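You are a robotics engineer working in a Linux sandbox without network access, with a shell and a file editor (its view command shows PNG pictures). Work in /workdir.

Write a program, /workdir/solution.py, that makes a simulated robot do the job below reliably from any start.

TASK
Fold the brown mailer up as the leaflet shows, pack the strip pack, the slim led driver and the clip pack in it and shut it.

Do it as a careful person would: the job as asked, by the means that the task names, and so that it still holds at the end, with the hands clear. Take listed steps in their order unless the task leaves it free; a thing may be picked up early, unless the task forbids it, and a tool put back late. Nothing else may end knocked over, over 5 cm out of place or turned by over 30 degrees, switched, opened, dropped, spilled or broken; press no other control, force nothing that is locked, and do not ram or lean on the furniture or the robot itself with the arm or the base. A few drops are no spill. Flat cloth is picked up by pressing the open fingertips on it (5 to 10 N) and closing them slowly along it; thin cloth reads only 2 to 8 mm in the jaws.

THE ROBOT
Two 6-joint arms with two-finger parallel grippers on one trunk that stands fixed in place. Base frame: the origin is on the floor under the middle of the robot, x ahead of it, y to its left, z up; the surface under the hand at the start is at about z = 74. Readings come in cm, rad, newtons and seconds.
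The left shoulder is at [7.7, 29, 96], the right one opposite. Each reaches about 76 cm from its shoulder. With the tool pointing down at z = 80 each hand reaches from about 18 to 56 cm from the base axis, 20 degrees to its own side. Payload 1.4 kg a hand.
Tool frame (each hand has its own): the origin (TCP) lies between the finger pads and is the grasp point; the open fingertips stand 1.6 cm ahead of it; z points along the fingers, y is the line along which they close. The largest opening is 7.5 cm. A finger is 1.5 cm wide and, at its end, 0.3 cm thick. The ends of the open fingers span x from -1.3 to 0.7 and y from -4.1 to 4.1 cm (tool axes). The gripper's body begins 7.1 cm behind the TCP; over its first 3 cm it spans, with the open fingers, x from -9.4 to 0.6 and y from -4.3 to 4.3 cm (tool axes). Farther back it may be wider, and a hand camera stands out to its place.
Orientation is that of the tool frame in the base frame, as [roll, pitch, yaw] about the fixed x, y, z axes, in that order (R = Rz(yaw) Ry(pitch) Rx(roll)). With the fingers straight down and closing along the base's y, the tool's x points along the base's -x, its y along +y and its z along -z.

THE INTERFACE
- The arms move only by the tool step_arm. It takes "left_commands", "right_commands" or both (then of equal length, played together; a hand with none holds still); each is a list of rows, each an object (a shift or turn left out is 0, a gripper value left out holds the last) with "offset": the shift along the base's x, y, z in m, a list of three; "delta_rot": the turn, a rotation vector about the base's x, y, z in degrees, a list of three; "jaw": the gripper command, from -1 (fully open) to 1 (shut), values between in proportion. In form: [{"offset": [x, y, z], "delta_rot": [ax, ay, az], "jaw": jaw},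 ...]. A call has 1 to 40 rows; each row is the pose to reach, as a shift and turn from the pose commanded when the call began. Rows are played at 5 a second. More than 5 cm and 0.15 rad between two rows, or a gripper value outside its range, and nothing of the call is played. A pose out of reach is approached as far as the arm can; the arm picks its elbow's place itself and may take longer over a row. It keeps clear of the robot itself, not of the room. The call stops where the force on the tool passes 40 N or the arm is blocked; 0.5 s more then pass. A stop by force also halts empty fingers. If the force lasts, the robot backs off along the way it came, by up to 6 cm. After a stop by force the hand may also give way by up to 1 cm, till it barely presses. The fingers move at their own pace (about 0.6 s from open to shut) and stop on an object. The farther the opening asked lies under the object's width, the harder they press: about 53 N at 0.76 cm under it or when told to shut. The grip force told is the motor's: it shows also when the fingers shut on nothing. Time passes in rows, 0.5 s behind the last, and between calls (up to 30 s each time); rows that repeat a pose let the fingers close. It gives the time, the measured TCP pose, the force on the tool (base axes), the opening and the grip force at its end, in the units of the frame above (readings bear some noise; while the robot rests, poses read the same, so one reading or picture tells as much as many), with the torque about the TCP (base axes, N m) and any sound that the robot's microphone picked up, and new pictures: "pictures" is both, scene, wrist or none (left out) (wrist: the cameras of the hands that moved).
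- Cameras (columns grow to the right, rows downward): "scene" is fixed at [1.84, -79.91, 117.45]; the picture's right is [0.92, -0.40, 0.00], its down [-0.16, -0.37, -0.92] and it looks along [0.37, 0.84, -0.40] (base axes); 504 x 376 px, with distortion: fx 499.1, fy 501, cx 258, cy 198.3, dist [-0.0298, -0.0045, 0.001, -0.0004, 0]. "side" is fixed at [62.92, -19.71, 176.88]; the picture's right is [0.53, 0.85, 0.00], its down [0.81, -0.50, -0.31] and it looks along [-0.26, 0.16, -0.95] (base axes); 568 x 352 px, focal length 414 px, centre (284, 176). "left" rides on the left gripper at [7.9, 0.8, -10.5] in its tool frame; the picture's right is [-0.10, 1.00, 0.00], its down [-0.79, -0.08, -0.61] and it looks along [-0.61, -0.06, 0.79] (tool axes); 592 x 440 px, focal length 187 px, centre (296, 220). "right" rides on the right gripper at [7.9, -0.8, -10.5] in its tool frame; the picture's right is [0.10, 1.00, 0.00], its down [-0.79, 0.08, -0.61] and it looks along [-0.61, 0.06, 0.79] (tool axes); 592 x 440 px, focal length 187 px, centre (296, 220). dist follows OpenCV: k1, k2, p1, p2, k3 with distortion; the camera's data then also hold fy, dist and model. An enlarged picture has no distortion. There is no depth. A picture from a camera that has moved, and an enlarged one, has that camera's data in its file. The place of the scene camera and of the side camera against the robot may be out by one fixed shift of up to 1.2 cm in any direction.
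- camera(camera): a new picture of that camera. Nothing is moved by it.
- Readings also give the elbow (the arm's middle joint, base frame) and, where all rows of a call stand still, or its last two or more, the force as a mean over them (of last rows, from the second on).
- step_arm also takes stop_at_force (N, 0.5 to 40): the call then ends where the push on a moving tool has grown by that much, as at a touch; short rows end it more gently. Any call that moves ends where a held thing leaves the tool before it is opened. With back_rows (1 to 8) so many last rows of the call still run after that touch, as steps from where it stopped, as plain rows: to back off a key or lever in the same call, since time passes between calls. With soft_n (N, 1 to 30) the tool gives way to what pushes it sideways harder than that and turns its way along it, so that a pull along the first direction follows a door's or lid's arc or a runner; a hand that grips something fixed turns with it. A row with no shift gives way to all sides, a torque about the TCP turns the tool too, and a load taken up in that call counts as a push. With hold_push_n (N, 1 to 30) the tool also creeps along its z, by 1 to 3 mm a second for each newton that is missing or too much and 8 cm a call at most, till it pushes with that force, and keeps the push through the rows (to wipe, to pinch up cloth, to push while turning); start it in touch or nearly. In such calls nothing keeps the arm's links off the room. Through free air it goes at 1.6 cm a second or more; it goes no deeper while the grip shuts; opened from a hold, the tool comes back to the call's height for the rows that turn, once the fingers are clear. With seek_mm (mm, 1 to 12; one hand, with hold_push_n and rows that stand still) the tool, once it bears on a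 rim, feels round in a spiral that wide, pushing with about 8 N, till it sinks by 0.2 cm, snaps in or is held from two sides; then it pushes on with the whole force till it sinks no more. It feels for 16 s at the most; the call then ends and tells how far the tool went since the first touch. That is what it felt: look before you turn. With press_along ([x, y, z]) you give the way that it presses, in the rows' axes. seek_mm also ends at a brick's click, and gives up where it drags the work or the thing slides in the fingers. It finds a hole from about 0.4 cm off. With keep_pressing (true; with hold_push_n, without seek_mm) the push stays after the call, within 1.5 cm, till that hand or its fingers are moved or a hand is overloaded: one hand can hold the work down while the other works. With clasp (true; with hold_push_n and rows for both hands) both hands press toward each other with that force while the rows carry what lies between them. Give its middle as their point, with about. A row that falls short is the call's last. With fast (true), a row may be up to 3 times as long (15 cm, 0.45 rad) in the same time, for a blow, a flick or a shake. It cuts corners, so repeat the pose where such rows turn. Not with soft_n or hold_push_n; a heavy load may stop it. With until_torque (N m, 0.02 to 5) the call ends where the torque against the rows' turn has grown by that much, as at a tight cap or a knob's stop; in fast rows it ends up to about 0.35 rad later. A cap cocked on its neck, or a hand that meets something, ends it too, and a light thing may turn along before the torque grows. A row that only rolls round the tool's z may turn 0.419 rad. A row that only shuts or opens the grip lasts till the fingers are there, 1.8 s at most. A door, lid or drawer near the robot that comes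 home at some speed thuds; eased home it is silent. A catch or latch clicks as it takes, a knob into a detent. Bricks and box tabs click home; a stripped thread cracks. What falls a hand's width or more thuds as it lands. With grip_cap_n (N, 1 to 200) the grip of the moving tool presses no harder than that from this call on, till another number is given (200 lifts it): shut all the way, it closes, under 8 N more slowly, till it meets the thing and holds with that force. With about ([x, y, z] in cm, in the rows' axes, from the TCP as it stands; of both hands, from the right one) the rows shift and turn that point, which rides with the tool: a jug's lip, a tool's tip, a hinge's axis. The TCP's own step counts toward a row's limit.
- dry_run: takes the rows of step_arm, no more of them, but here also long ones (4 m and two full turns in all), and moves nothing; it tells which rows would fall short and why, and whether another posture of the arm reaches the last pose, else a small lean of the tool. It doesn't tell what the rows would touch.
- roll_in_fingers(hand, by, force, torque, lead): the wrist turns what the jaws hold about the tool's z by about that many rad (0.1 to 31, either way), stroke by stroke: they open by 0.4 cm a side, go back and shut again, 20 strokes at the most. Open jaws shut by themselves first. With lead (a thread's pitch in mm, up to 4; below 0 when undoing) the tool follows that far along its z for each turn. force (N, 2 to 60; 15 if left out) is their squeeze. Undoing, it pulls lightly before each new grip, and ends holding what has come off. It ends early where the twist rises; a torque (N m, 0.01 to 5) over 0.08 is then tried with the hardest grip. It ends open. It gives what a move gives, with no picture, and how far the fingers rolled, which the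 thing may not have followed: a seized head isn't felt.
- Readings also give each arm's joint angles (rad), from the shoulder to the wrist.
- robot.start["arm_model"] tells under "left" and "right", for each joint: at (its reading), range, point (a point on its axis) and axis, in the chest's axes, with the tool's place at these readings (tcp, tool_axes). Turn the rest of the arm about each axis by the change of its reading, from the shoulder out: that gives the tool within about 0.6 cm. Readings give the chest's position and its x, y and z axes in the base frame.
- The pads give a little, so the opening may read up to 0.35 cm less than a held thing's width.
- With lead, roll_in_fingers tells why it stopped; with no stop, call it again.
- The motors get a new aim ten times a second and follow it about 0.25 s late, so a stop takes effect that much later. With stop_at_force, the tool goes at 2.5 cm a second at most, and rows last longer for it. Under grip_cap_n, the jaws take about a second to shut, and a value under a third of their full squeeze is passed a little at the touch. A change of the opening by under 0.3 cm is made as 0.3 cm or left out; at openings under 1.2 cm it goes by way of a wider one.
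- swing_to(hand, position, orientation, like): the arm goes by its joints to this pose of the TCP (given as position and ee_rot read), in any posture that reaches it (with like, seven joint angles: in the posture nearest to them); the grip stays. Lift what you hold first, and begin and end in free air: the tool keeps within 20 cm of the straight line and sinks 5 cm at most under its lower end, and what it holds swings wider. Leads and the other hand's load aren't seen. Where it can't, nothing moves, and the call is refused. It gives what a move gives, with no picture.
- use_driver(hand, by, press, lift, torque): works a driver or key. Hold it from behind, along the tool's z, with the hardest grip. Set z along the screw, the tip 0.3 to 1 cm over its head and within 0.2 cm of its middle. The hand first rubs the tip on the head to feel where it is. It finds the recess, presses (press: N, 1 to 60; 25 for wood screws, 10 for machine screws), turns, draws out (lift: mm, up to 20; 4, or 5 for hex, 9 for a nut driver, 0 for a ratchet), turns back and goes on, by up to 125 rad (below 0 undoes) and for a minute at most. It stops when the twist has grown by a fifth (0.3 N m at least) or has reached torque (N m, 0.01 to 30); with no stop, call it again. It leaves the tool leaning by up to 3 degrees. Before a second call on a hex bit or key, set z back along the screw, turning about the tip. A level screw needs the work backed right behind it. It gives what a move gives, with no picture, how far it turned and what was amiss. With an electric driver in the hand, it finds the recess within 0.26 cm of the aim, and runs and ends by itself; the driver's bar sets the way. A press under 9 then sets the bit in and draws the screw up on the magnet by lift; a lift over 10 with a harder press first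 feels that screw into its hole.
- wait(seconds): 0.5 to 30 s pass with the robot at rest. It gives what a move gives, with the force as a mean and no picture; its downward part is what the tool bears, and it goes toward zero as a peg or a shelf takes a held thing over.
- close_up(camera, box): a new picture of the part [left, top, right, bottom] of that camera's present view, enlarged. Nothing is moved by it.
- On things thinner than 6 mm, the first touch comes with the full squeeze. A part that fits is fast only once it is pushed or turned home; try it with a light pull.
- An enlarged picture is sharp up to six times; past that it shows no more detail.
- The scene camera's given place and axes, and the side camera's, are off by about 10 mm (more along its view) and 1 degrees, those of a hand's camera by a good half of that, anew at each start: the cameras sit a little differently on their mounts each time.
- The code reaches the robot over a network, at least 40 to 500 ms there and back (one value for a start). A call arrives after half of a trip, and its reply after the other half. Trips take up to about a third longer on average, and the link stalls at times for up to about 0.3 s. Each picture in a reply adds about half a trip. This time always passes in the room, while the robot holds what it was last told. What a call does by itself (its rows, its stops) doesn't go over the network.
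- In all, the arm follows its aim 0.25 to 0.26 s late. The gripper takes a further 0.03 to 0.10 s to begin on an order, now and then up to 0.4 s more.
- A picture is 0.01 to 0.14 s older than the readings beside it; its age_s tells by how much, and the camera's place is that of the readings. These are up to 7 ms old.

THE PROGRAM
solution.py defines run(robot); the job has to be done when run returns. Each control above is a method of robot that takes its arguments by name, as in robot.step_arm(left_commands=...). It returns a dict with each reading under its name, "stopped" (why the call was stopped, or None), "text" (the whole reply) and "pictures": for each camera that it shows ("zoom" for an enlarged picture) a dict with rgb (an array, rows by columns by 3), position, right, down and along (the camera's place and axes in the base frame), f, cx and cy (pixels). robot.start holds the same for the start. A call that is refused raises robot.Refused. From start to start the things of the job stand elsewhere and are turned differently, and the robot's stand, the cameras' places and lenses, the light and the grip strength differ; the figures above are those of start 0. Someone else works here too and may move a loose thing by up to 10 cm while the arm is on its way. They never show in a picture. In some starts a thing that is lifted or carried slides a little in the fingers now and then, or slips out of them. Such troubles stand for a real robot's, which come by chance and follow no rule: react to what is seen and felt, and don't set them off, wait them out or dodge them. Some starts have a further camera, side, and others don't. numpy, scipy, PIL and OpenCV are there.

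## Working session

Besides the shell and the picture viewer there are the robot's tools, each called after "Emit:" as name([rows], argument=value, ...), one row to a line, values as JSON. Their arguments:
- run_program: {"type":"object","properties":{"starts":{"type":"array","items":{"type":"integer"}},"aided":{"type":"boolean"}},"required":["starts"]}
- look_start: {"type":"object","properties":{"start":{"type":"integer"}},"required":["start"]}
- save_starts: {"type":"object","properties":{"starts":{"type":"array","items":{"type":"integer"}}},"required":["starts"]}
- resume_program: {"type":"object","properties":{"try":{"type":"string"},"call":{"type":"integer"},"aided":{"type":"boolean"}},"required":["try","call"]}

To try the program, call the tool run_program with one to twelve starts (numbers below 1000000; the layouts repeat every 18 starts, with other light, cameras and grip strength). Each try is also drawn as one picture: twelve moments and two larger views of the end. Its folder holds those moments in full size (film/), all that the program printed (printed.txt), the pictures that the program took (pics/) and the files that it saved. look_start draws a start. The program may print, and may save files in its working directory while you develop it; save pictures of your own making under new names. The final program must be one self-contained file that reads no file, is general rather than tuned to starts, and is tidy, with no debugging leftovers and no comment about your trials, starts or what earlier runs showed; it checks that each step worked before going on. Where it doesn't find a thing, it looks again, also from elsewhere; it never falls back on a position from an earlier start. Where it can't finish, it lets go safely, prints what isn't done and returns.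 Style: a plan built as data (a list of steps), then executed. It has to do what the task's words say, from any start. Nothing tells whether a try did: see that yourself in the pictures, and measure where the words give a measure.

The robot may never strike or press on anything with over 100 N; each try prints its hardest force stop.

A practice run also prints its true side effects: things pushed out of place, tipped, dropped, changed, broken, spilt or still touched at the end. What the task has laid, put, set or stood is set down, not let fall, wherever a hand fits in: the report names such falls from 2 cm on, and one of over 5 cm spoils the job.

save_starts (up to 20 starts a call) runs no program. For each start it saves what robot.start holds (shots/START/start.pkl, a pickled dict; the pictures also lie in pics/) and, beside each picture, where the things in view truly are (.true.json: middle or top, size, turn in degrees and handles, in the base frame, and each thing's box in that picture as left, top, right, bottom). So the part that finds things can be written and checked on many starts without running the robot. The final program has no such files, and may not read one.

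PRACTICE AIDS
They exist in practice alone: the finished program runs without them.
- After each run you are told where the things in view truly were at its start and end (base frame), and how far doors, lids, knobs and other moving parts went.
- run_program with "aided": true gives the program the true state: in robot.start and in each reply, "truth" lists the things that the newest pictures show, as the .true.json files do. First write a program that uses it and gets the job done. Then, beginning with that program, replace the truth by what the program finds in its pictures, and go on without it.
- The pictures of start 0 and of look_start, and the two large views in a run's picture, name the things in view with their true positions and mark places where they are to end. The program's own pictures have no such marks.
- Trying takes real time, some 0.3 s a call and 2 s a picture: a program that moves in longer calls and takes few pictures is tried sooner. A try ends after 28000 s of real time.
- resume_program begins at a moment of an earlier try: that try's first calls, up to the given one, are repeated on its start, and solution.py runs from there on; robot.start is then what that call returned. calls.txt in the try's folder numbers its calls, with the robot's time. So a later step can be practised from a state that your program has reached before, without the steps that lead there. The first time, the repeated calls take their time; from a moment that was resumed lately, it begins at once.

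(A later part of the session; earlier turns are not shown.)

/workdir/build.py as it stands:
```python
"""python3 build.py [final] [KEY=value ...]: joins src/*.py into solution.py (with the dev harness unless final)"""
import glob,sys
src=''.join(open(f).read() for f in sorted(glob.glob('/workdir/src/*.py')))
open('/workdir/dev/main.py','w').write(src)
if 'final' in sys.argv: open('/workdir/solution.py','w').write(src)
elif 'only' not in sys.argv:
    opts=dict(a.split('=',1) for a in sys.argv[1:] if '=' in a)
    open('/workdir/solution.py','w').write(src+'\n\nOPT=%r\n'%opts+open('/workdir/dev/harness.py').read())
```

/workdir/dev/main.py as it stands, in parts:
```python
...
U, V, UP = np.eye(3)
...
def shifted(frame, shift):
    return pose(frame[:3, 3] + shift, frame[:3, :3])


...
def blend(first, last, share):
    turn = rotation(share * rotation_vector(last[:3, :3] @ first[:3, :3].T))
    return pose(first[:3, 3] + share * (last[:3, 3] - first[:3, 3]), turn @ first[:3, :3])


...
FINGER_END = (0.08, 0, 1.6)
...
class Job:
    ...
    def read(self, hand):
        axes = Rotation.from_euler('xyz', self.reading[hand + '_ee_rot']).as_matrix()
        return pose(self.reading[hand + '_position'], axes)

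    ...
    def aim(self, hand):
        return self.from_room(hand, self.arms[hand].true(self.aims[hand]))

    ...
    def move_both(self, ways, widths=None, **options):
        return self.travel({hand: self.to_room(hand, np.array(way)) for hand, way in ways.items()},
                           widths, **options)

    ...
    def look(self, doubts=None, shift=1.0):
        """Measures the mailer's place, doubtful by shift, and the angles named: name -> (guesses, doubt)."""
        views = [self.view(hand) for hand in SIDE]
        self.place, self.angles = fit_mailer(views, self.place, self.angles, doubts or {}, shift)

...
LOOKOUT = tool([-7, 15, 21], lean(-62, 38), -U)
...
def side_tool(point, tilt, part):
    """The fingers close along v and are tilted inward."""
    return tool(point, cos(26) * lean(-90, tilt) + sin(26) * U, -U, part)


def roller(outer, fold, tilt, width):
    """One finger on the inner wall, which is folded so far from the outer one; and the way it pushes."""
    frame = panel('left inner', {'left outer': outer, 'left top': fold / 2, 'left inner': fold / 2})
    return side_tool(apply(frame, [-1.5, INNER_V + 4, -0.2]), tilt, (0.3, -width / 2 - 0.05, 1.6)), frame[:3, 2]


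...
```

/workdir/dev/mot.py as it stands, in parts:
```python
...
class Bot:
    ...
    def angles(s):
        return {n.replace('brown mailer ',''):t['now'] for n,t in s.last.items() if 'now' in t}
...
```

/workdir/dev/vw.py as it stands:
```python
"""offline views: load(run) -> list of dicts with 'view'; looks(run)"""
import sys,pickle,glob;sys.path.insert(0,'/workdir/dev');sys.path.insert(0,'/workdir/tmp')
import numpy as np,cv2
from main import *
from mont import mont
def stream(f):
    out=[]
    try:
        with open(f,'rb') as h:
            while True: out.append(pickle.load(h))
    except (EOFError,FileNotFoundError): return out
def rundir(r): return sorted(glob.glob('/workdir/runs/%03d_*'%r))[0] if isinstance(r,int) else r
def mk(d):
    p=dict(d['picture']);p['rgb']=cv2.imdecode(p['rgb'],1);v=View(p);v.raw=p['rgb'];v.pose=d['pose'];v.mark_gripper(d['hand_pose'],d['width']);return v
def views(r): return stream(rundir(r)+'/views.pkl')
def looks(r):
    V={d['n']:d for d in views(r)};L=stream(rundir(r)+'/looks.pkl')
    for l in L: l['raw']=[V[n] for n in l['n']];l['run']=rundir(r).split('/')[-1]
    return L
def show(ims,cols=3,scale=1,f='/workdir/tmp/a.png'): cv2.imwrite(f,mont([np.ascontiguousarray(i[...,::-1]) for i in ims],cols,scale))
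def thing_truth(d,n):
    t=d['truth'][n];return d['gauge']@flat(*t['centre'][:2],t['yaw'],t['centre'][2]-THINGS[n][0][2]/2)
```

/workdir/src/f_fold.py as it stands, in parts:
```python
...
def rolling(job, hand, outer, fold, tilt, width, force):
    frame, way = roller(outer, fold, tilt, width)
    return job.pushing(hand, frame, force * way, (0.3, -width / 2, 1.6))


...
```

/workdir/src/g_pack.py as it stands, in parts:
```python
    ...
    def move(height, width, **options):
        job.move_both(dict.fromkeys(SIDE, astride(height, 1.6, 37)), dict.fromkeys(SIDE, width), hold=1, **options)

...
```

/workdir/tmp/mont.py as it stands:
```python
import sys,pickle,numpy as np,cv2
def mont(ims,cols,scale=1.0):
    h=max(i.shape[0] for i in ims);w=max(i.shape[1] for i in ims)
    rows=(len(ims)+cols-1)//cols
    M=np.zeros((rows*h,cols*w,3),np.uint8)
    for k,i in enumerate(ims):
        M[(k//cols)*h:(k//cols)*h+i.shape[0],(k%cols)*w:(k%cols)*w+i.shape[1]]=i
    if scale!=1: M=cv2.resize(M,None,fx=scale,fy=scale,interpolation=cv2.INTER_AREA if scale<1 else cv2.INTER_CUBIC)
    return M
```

```bash
cd /workdir; for d in runs/098_*; do echo "## $d"; awk '/: hold both walls/,/roll_side/' $d/log.txt | grep -A20 "hold_both_walls:1282" | grep "grip\|raise_side\|skim\|lock_side:1357" | sed 's/lag\[[-0. 1]*\] //g; s/F\[[-0-9 ]*\] //g' | cut -c1-200 | head -6; done | cut -d' ' -f3- | head -48; cat > tmp/t31.py <<'P'
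import sys;sys.path.insert(0,'/workdir/dev')
from vw import *
ims=[]
for r in sys.argv[1:]:
    V=[d for d in views('/workdir/runs/'+r) if d['title']=='lock the right side'][:2]
    for d in V:
        im=cv2.imdecode(d['picture']['rgb'],1)
        ims.append(cv2.resize(im[130:330,200:400],None,fx=2,fy=2,interpolation=cv2.INTER_CUBIC) if d['hand']=='left' else cv2.resize(im[0:200,200:400],None,fx=2,fy=2,interpolation=cv2.INTER_CUBIC))
show(ims[0::2]+ims[1::2],3)
P
python3 tmp/t31.py 098_start50 098_start53 098_start54
```

```text
hold_both_walls:1282/grip:739 L[0.2 9.7 1.0] lag[-0.2 0.2 -0.2] w0.23 Lbe=88 Lfe=88
LOOK lock_side:1357 0.2s err[-0.00 -0.02 -0.13] back 88/88 
raise_side:1296 L[0.1 9.6 3.6] lag[-0.3 0.2 -0.4] w0.23 R[-2.5 27.1 6.0] w0.00 
skim:754 R[-2.3 22.3 0.8] lag[0.2 0.3 -0.4] w0.00 box[-0.1 0.6 -0.1] Lbe=90 Lfe=90
raise_side:1298 L[0.3 10.1 1.1] lag[-0.2 0.7 -0.1] w0.23 R[-1.2 21.1 3.1] lag[0.2 0.3 -0.3] w0.00 box[0.4 0.9 1.1] Router=10 Lbe=92 Rtop=9 Lfe=92 Rinner=8
raise_side:1299 R[-1.1 18.0 8.3] lag[0.2 0.2 -0.1] w0.00 box[0.4 0.8 1.3] Router=36

hold_both_walls:1282/grip:739 L[0.4 9.6 1.1] w0.22 Lfe=89
LOOK lock_side:1357 0.2s err[-0.07 -0.10 -0.49] back 88/88 
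raise_side:1296 L[0.3 9.6 3.7] lag[-0.2 0.2 -0.3] w0.22 R[-2.6 27.0 5.8] lag[-0.1 -0.0 -0.2] w0.00 box[-0.3 0.1 -0.5] 
skim:754 R[-2.3 22.3 0.8] lag[0.2 0.3 -0.4] w0.00 box[-0.2 0.7 -0.6] Router=2
raise_side:1298 L[0.5 10.0 1.3] lag[0.1 0.6 0.1] w0.21 R[-1.3 20.8 3.1] lag[-0.0 0.0 -0.4] w0.00 box[0.4 1.2 -0.1] Lfe=96 Router=11 Lbe=96 Rtop=9 Rinner=8 front=54
raise_side:1299 R[-1.3 17.8 8.1] lag[0.1 -0.0 -0.3] w0.00 box[0.3 1.1 -0.2] Router=35

hold_both_walls:1282/grip:739 L[0.2 9.6 1.0] lag[-0.3 0.1 -0.2] w0.22 Lfe=88
LOOK lock_side:1357 0.2s err[-0.02 0.11 -0.16] back 88/88 
raise_side:1296 L[0.0 9.5 3.6] lag[-0.4 0.2 -0.4] w0.22 R[-2.4 27.0 5.9] w0.00 
skim:754 R[-2.2 22.3 0.9] lag[0.3 0.3 -0.3] w0.00 box[-0.0 0.7 0.1] Router=2
raise_side:1298 L[0.1 10.0 1.1] lag[-0.3 0.7 -0.1] w0.23 R[-1.0 21.0 3.2] lag[0.3 0.2 -0.3] w0.00 box[0.3 1.1 1.5] Router=10 Rtop=10 Rinner=9 Lfe=92 Lbe=92
raise_side:1299 R[-1.0 18.0 8.2] lag[0.3 0.2 -0.3] w0.00 box[0.4 0.8 1.3] Router=36

hold_both_walls:1282/grip:739 L[0.3 9.4 1.2] w0.22 
LOOK lock_side:1357 0.2s err[-0.04 0.01 -0.01] back 88/88 
raise_side:1296 L[0.2 9.6 3.6] lag[-0.2 0.2 -0.4] w0.22 R[-2.6 26.9 6.0] w0.00 box[-0.3 0.2 -0.5] 
skim:754 R[-2.3 22.3 0.9] lag[0.2 0.3 -0.3] w0.00 box[-0.1 0.8 -0.0] Router=2
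raise_side:1298 L[0.4 10.0 1.2] lag[-0.0 0.7 0.0] w0.22 R[-1.3 21.0 3.1] lag[0.0 0.2 -0.4] w0.00 box[0.3 1.0 0.6] Router=10 Rtop=9 Rinner=8 Lbe=93
raise_side:1299 R[-1.3 17.9 8.2] lag[0.1 0.1 -0.3] w0.00 box[0.3 0.9 0.9] Router=36

hold_both_walls:1282/grip:739 L[0.4 9.6 1.2] w0.23 Lfe=90 Lbe=90
LOOK lock_side:1357 0.2s err[-0.11 -0.05 -0.73] back 88/88 
raise_side:1296 L[0.1 9.6 3.7] lag[-0.2 0.3 -0.3] w0.23 R[-2.3 26.8 5.9] lag[0.2 -0.2 -0.1] w0.00 box[-0.3 0.2 -0.5] 
skim:754 R[-2.3 22.3 0.8] lag[0.2 0.3 -0.4] w0.00 box[-0.2 0.8 -0.5] Router=2
raise_side:1298 L[0.4 10.0 1.2] lag[0.0 0.6 0.0] w0.23 R[-1.4 21.0 3.1] lag[-0.1 0.2 -0.4] w0.00 box[0.2 1.0 0.0] Lfe=93 Router=10 Lbe=93 Rtop=10 Rinner=9
raise_side:1299 R[-1.4 17.7 8.2] lag[-0.1 -0.1 -0.3] w0.00 box[0.0 0.6 0.0] Router=37

hold_both_walls:1282/grip:739 L[0.4 9.6 1.1] w0.22 
LOOK lock_side:1357 0.2s err[0.03 0.04 -0.01] back 88/89 
raise_side:1296 L[0.2 9.6 3.5] lag[-0.2 0.2 -0.5] w0.22 R[-2.7 26.9 5.8] lag[-0.2 -0.1 -0.2] w0.00 
skim:754 R[-2.4 22.4 0.7] lag[0.1 0.4 -0.5] w0.00 box[-0.1 0.8 -0.1] Router=2
raise_side:1298 L[0.4 10.0 1.1] lag[-0.1 0.7 -0.1] w0.22 R[-1.1 21.1 3.0] lag[0.2 0.3 -0.5] w0.00 box[0.4 1.0 1.1] Router=9 Rtop=10 Rinner=9 Lbe=93
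raise_side:1299 R[-1.2 17.9 8.1] lag[0.1 0.1 -0.3] w0.00 box[0.4 0.9 1.0] Router=36

hold_both_walls:1282/grip:739 L[0.2 9.7 1.1] lag[-0.2 0.2 -0.1] w0.24 Lfe=87 Lbe=88
LOOK lock_side:1357 0.2s err[-0.01 -0.06 -0.48] back 89/89 
raise_side:1296 L[0.3 9.4 3.5] lag[-0.3 0.1 -0.5] w0.22 R[-2.7 26.9 6.0] lag[-0.2 -0.1 -0.0] w0.00 
skim:754 R[-2.5 22.4 0.8] lag[0.0 0.4 -0.4] w0.00 box[0.1 0.6 -0.1] Router=2
raise_side:1298 L[0.3 10.0 1.1] lag[-0.2 0.7 -0.1] w0.24 R[-1.3 21.1 3.1] lag[0.0 0.3 -0.4] w0.00 box[0.4 0.9 0.9] Lfe=92 Lbe=92 Router=9 Rtop=10 Rinner=10
```

View /workdir/tmp/a.png

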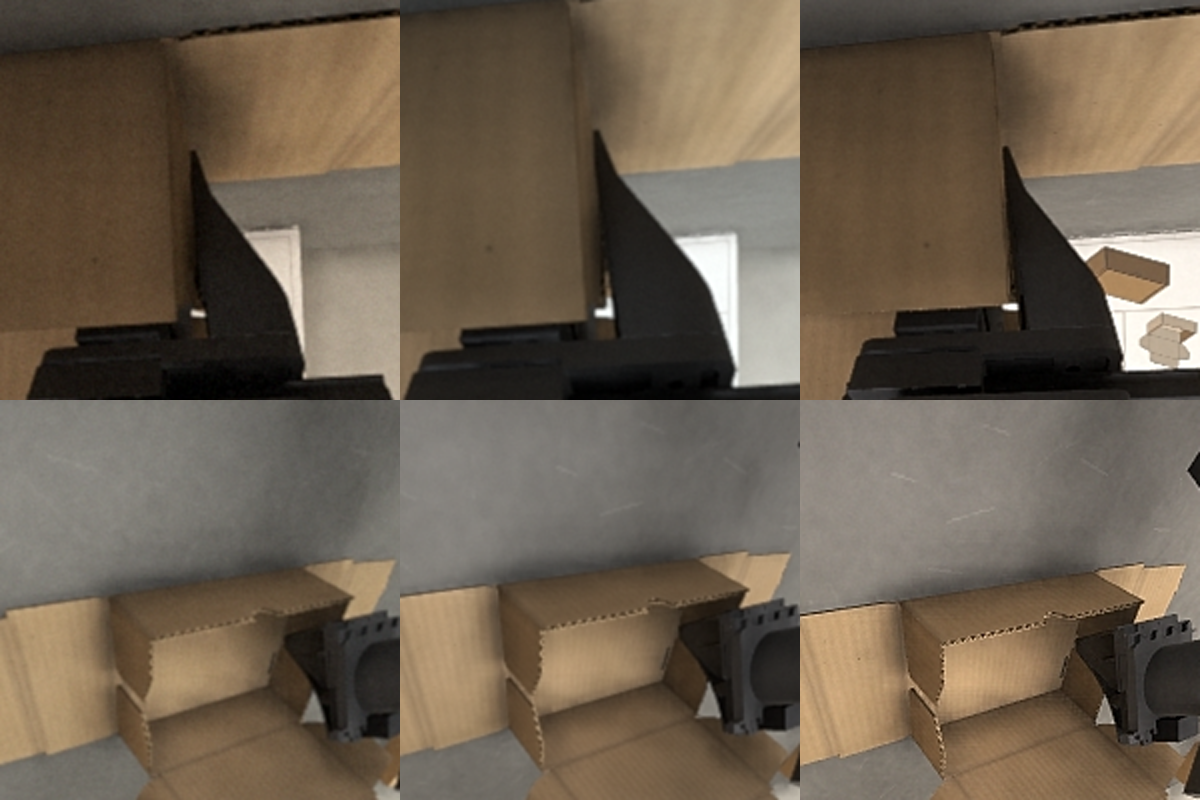

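```bash
cd /workdir && cat > tmp/x1.py <<'P'
hand='right';helper='left'
def under(v, height):
    return side_tool([-2.5, v, height], np.interp(v, [22, 26], [50, 36]), FINGER_END)
job.move(hand, LOOKOUT, 0, step=4)
job.angles['front'] = 88
job.look({'back': (job.angles['back'], 2)})
held = job.aim(helper)
job.move_both({helper: shifted(held, 2.8 * UP), hand: side_tool([-2.5,27,6],36,FINGER_END)}, {hand: 0}, step=3)
for v in (26,25,24,23,22):
    job.move(hand, side_tool([-2.5, v, 1.2], np.interp(v, [22, 26], [50, 36]), FINGER_END), step=1.2)
a,b=job.aim(helper),job.aim(hand)
for s in (.2,.4,.6,.8,1):
    job.move_both({helper: blend(a,held,s), hand: blend(b,roller(18, 0, 50, 0)[0],s)}, step=1)
for outer in (24,30,37,45):
    job.move(hand, rolling(job, hand, outer, 0, 50, 0, 1.2 + outer / 60), step=1.5)
P
python3 build.py do=x1 fine=0.7; for d in runs/097_*; do awk '/: hold both walls/,/roll_side/' $d/log.txt | grep "raise_side:1292" | head -1| sed 's/F\[[-0-9 ]*\] //g' | cut -c1-200; done
```

```text
#208 391s raise_side:1292 R[-1.2 17.9 8.2] lag[0.1 0.1 -0.2] w0.00 box[0.1 0.8 1.0] Router=37 base=0
#178 307s raise_side:1292 R[-1.2 18.0 8.3] lag[0.1 0.2 -0.2] w0.00 box[0.3 0.8 0.8] Router=35
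#227 395s raise_side:1292 R[-1.2 18.0 8.2] lag[0.2 0.2 -0.3] w0.00 box[0.3 0.7 1.0] Router=36
#175 328s raise_side:1292 R[-1.2 17.9 8.3] lag[0.1 0.1 -0.2] w0.00 box[0.2 0.7 0.9] Router=36
#238 391s raise_side:1292 R[-1.2 18.0 8.2] lag[0.1 0.2 -0.3] w0.00 box[0.3 0.7 1.0] Router=36
#186 372s raise_side:1292 R[-1.2 17.8 8.2] lag[0.2 0.0 -0.2] w0.00 box[0.5 0.7 0.8] Router=37
#217 406s raise_side:1292 R[-1.3 18.0 8.2] lag[0.0 0.2 -0.3] w0.00 box[0.2 0.9 0.4] Router=36
#188 350s raise_side:1292 R[-1.1 18.1 8.1] lag[0.2 0.3 -0.3] w0.00 box[0.3 0.9 1.4] Router=34
```

Emit:
resume_program(try="098_start50", call=245, aided=true)

```text
start 50: the program crashed; ended at 437 s after 1 calls; force stops 0; side effects: mailer left front ear is still touched; mailer left back ear is still touched; picture: runs/099_start50/film.png
truly, at the start (base frame, cm): brown mailer middle [27.1, -4.2, 74.1], turned -122.0 degrees; strip pack middle [50.0, -34.3, 74.8], turned 107.0 degrees; brown mailer inside top [27.5, -4.4, 74.3], turned -122.0 degrees; slim led driver middle [42.5, 33.1, 74.9], turned 119.0 degrees; clip pack middle [54.2, 13.9, 74.8], turned -51.0 degrees; brown mailer left inner wall middle [37.9, 13.2, 74.1], turned to 0.0 degrees (shut 90.0, open 0.0); brown mailer left wall top middle [36.0, 10.1, 74.1], turned to 0.0 degrees (shut 90.0, open 0.0); brown mailer left outer wall middle [34.1, 7.0, 74.1], turned to -0.0 degrees (shut 90.0, open 0.0); brown mailer left front ear middle [25.8, 10.9, 74.1], turned to -0.0 degrees (shut 90.0, open 0.0); brown mailer right back ear middle [28.5, -19.3, 74.1], turned to 0.0 degrees (shut 90.0, open 0.0); brown mailer back wall middle [35.0, -9.1, 74.1], turned to -0.0 degrees (shut 90.0, open 0.0); brown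 mailer right outer wall middle [20.2, -15.4, 74.1], turned to -0.0 degrees (shut 90.0, open 0.0); brown mailer right lid wing middle [36.9, -23.4, 74.1], turned to 0.0 degrees (shut 90.0, open 0.0); brown mailer lid middle [42.7, -13.9, 74.1], turned to -0.0 degrees (shut 90.0, open 0.0); brown mailer left back ear middle [41.3, 1.3, 74.1], turned to 0.0 degrees (shut 90.0, open 0.0); brown mailer right wall top middle [18.2, -18.6, 74.1], turned to 0.0 degrees (shut 90.0, open 0.0)
truly, at the end (base frame, cm): brown mailer middle [40.6, 0.3, 74.2], turned -90.0 degrees; strip pack middle [42.1, -38.6, 74.8], turned -179.0 degrees; brown mailer inside top [41.0, 0.3, 74.3], turned -90.0 degrees; slim led driver middle [39.8, 35.4, 74.9], turned -180.0 degrees; clip pack middle [39.9, 42.6, 74.8], turned 1.0 degrees; brown mailer left front ear middle [37.2, 9.8, 77.4], turned to 89.5 degrees (shut 90.0, open 0.0); brown mailer left back ear middle [43.9, 9.8, 77.4], turned to 89.6 degrees (shut 90.0, open 0.0); brown mailer left outer wall middle [40.5, 13.5, 74.2], turned to 0.3 degrees (shut 90.0, open 0.0); brown mailer left wall top middle [40.5, 17.2, 74.2], turned to -0.0 degrees (shut 90.0, open 0.0); brown mailer front wall middle [34.6, 0.3, 77.5], turned to 88.8 degrees (shut 90.0, open 0.0); brown mailer left inner wall middle [40.4, 20.8, 74.2], turned to -0.0 degrees (shut 90.0, open 0.0); brown mailer back wall middle [46.6, 0.4, 77.6], turned to 88.2 degrees (shut 90.0, open 0.0); brown mailer left lid wing middle [46.8, 11.6, 86.6], turned to 0.1 degrees (shut 90.0, open 0.0); brown mailer lid middle [46.9, 0.4, 86.6], turned to -0.0 degrees (shut 90.0, open 0.0); brown mailer right lid wing middle [47.0, -10.8, 86.7], turned to 0.2 degrees (shut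 90.0, open 0.0); brown mailer right front ear middle [37.4, -9.1, 77.5], turned to 92.2 degrees (shut 90.0, open 0.0)
truly, parts that move: brown mailer left inner wall turns from 90 (shut) to 0 (open) degrees: 0 at the start, 0 to 0 on the way, -0 at the end; brown mailer left wall top turns from 90 (shut) to 0 (open) degrees: 0 at the start, 0 to 0 on the way, -0 at the end; brown mailer left outer wall turns from 90 (shut) to 0 (open) degrees: -0 at the start, -0 to 0.8 on the way, 0.3 at the end; brown mailer left front ear turns from 90 (shut) to 0 (open) degrees: -0 at the start, -0 to 172 on the way, 89.5 at the end; brown mailer right back ear turns from 90 (shut) to 0 (open) degrees: 0 at the start, -79 to 172 on the way, 90.5 at the end; brown mailer back wall turns from 90 (shut) to 0 (open) degrees: -0 at the start, -0 to 161.9 on the way, 88.2 at the end; brown mailer right outer wall turns from 90 (shut) to 0 (open) degrees: -0 at the start, -0.2 to 0.7 on the way, 0.1 at the end; brown mailer right lid wing turns from 90 (shut) to 0 (open) degrees: 0 at the start, 0 to 0.2 on the way, 0.2 at the end
Traceback (most recent call last):
  File "solution.py", line 2050, in run
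    return exec(open('/workdir/tmp/%s.py' % OPT['do']).read(), globals(), {'job': job})
  File "<string>", line 4, in <module>
  File "solution.py", line 735, in move
    return self.move_both({hand: way}, {hand: width}, **options)
           ~~~~~~~~~~~~~~^^^^^^^^^^^^^^^^^^^^^^^^^^^^^^^^^^^^^^^
  File "solution.py", line 731, in move_both
    return self.travel({hand: self.to_room(hand, np.array(way)) for hand, way in ways.items()},
           ~~~~~~~~~~~^^^^^^^^^^^^^^^^^^^^^^^^^^^^^^^^^^^^^^^^^^^^^^^^^^^^^^^^^^^^^^^^^^^^^^^^^
  File "solution.py", line 1956, in h_travel
    out = ['#%d %.0fs' % (H.n, job.reading['clock']), where()]
                                                      ~~~~~^^
  File "solution.py", line 1924, in where
    return '/'.join('%s:%d' % (f.name, f.lineno) for f in s[-2:]) if s[-1].name in ('grip', 'let_go', 'settle', 'release', 'bend') else '%s:%d' % (s[-1].name, s[-1].lineno)
                                                                     ~^^^^
IndexError: list index out of range
```

```bash
cd /workdir && cat $(ls -d runs/099*)/log.txt | cut -c1-230
```

```text
resumed 433.6_40.17_9.95_76.21_34.62_-9.0_84.16.pkl off [0.00 -0.02 0.01 -0.02 0.01 -0.01 0.00]
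```

```bash
cd /workdir && python3 - <<'P'
s=open('dev/harness.py').read()
s=s.replace("""    return '/'.join('%s:%d' % (f.name, f.lineno) for f in s[-2:]) if s[-1].name in ('grip', 'let_go', 'settle', 'release', 'bend')""","""    if not s: return 'x'
    return '/'.join('%s:%d' % (f.name, f.lineno) for f in s[-2:]) if s[-1].name in ('grip', 'let_go', 'settle', 'release', 'bend', 'skim')""")
open('dev/harness.py','w').write(s)
P
python3 build.py do=x1 fine=0.7
```

```text
(no output)
```

Emit:
resume_program(try="098_start50", call=245, aided=true)

```text
start 50: the program ran to its end; ended at 454 s after 18 calls; force stops 0; side effects: mailer left front ear is still touched; mailer left back ear is still touched; mailer right inner is still touched; picture: runs/100_start50/film.png
truly, at the start (base frame, cm): brown mailer middle [27.1, -4.2, 74.1], turned -122.0 degrees; strip pack middle [50.0, -34.3, 74.8], turned 107.0 degrees; brown mailer inside top [27.5, -4.4, 74.3], turned -122.0 degrees; slim led driver middle [42.5, 33.1, 74.9], turned 119.0 degrees; clip pack middle [54.2, 13.9, 74.8], turned -51.0 degrees; brown mailer left inner wall middle [37.9, 13.2, 74.1], turned to 0.0 degrees (shut 90.0, open 0.0); brown mailer left wall top middle [36.0, 10.1, 74.1], turned to 0.0 degrees (shut 90.0, open 0.0); brown mailer left outer wall middle [34.1, 7.0, 74.1], turned to -0.0 degrees (shut 90.0, open 0.0); brown mailer left front ear middle [25.8, 10.9, 74.1], turned to -0.0 degrees (shut 90.0, open 0.0); brown mailer right back ear middle [28.5, -19.3, 74.1], turned to 0.0 degrees (shut 90.0, open 0.0); brown mailer back wall middle [35.0, -9.1, 74.1], turned to -0.0 degrees (shut 90.0, open 0.0); brown mailer right outer wall middle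 [20.2, -15.4, 74.1], turned to -0.0 degrees (shut 90.0, open 0.0); brown mailer right lid wing middle [36.9, -23.4, 74.1], turned to 0.0 degrees (shut 90.0, open 0.0); brown mailer lid middle [42.7, -13.9, 74.1], turned to -0.0 degrees (shut 90.0, open 0.0); brown mailer left back ear middle [41.3, 1.3, 74.1], turned to 0.0 degrees (shut 90.0, open 0.0); brown mailer right wall top middle [18.2, -18.6, 74.1], turned to 0.0 degrees (shut 90.0, open 0.0)
truly, at the end (base frame, cm): brown mailer middle [40.9, 1.0, 74.2], turned -89.0 degrees; strip pack middle [42.1, -38.6, 74.8], turned -179.0 degrees; brown mailer inside top [41.3, 1.1, 74.4], turned -89.0 degrees; slim led driver middle [39.8, 35.4, 74.9], turned -180.0 degrees; clip pack middle [39.9, 42.6, 74.8], turned 1.0 degrees; brown mailer left front ear middle [37.3, 10.3, 77.5], turned to 91.9 degrees (shut 90.0, open 0.0); brown mailer right inner wall middle [41.3, -16.5, 81.4], turned to 8.4 degrees (shut 90.0, open 0.0); brown mailer left back ear middle [44.0, 10.5, 77.6], turned to 92.0 degrees (shut 90.0, open 0.0); brown mailer left outer wall middle [40.6, 14.2, 74.3], turned to 0.2 degrees (shut 90.0, open 0.0); brown mailer right wall top middle [41.3, -14.4, 78.4], turned to 9.4 degrees (shut 90.0, open 0.0); brown mailer left wall top middle [40.5, 17.9, 74.3], turned to -0.0 degrees (shut 90.0, open 0.0); brown mailer right outer wall middle [41.2, -11.5, 76.2], turned to 37.0 degrees (shut 90.0, open 0.0); brown mailer front wall middle [34.9, 0.9, 77.5], turned to 88.7 degrees (shut 90.0, open 0.0); brown mailer left inner wall middle [40.4, 21.6, 74.3], turned to -0.0 degrees (shut 90.0, open 0.0); brown mailer back wall middle [46.9, 1.2, 77.6], turned to 88.1 degrees (shut 90.0, open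 0.0); brown mailer right front ear middle [37.8, -8.4, 77.4], turned to 92.1 degrees (shut 90.0, open 0.0)
truly, parts that move: brown mailer left inner wall turns from 90 (shut) to 0 (open) degrees: 0 at the start, 0 to 0 on the way, -0 at the end; brown mailer left wall top turns from 90 (shut) to 0 (open) degrees: 0 at the start, 0 to 0 on the way, -0 at the end; brown mailer left outer wall turns from 90 (shut) to 0 (open) degrees: -0 at the start, -0 to 0.3 on the way, 0.2 at the end; brown mailer left front ear turns from 90 (shut) to 0 (open) degrees: -0 at the start, -0 to 92.2 on the way, 91.9 at the end; brown mailer right back ear turns from 90 (shut) to 0 (open) degrees: 0 at the start, 0 to 90.5 on the way, 90.5 at the end; brown mailer back wall turns from 90 (shut) to 0 (open) degrees: -0 at the start, -0 to 88.2 on the way, 88.1 at the end; brown mailer right outer wall turns from 90 (shut) to 0 (open) degrees: -0 at the start, -0 to 37 on the way, 37 at the end; brown mailer right lid wing turns from 90 (shut) to 0 (open) degrees: 0 at the start, 0 to 0.2 on the way, 0.2 at the end
```

```bash
cd /workdir && cat $(ls -d runs/100*)/log.txt | cut -c1-230
```

```text
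resumed 433.6_40.17_9.95_76.21_34.62_-9.0_84.16.pkl off [0.00 -0.02 0.01 -0.02 0.01 -0.01 0.00]
#246 437s x R[-6.9 15.0 21.0] lag[0.1 -0.0 -0.0] F[0 -0 -1] w0.00 Lbe=90
  LOOK x 0.2s err[-0.07 -0.05 -0.50] back 88/88 
#249 440s x L[0.3 9.6 3.7] lag[-0.1 0.1 -0.3] F[-0 1 -2] w0.22 R[-2.6 27.1 6.0] lag[-0.1 0.1 -0.0] F[-1 -2 2] w0.00 box[-0.3 0.1 -0.8] 
#250 442s x R[-2.5 25.9 1.4] lag[0.0 -0.1 0.2] F[-0 1 2] w0.00 
#251 442s x R[-2.5 25.1 1.3] lag[0.0 0.1 0.1] F[-1 1 1] w0.00 
#252 443s x R[-2.4 24.0 1.3] lag[0.1 0.0 0.1] F[0 1 2] w0.00 
#253 444s x R[-2.4 23.1 1.1] lag[0.1 0.1 -0.1] F[-1 -1 1] w0.00 
#254 445s x R[-2.3 22.3 1.0] lag[0.2 0.3 -0.2] F[-1 3 0] w0.00 box[-0.1 0.8 -0.8] Lfe=90 Router=2 Lbe=90 base=1
#255 446s x L[0.3 10.2 3.3] lag[-0.2 0.7 -0.1] F[-1 2 2] w0.22 R[-2.2 22.1 1.3] lag[0.0 0.3 -0.3] F[-0 2 -2] w0.00 box[-0.1 1.0 -0.6] Router=4 Rtop=2 Rinner=2 base=2
#256 447s x L[0.2 10.3 2.7] lag[-0.3 0.8 -0.1] F[1 1 2] w0.22 R[-2.0 21.7 1.9] lag[0.0 0.2 -0.2] F[-0 2 -2] w0.00 box[-0.1 1.2 -0.1] Router=7 Lbe=91 Rtop=5 Rinner=4
#257 448s x L[0.2 10.4 2.2] lag[-0.2 0.9 -0.1] F[1 1 1] w0.22 R[-1.8 21.4 2.4] lag[-0.0 0.1 -0.2] F[-0 2 -3] w0.00 box[-0.0 1.2 0.5] Lfe=91 Router=9 Rtop=7 Rinner=6
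#258 449s x L[0.3 10.3 1.7] lag[-0.1 0.8 -0.0] F[-1 3 2] w0.22 R[-1.5 21.2 2.9] lag[0.0 0.2 -0.2] F[-1 2 -2] w0.00 box[0.2 1.2 0.9] Router=11 Rtop=8 Rinner=8
#259 450s x L[0.5 10.0 1.2] lag[0.1 0.5 0.1] F[0 4 4] w0.23 R[-1.3 21.0 3.4] lag[0.0 0.2 -0.1] F[0 3 -2] w0.00 box[0.3 0.9 0.5] Lfe=92 Lbe=92 Rtop=10 Rinner=9 base=1
#260 451s x R[-1.2 20.5 4.7] lag[0.1 0.3 -0.2] F[0 2 -3] w0.00 box[0.3 0.9 0.5] Router=17 base=0
#261 452s x R[-1.3 19.9 5.8] lag[0.1 0.3 -0.2] F[0 1 -3] w0.00 box[0.3 0.8 0.5] Router=22 Rtop=11 Rinner=10
#262 453s x R[-1.3 18.9 7.1] lag[0.1 0.1 -0.1] F[-0 1 -1] w0.00 box[0.3 0.8 0.5] Router=28
#263 454s x R[-1.3 17.9 8.4] lag[0.1 0.1 -0.1] F[3 2 -3] w0.00 box[0.3 0.7 0.5] Router=37 Rtop=9 Rinner=8
```

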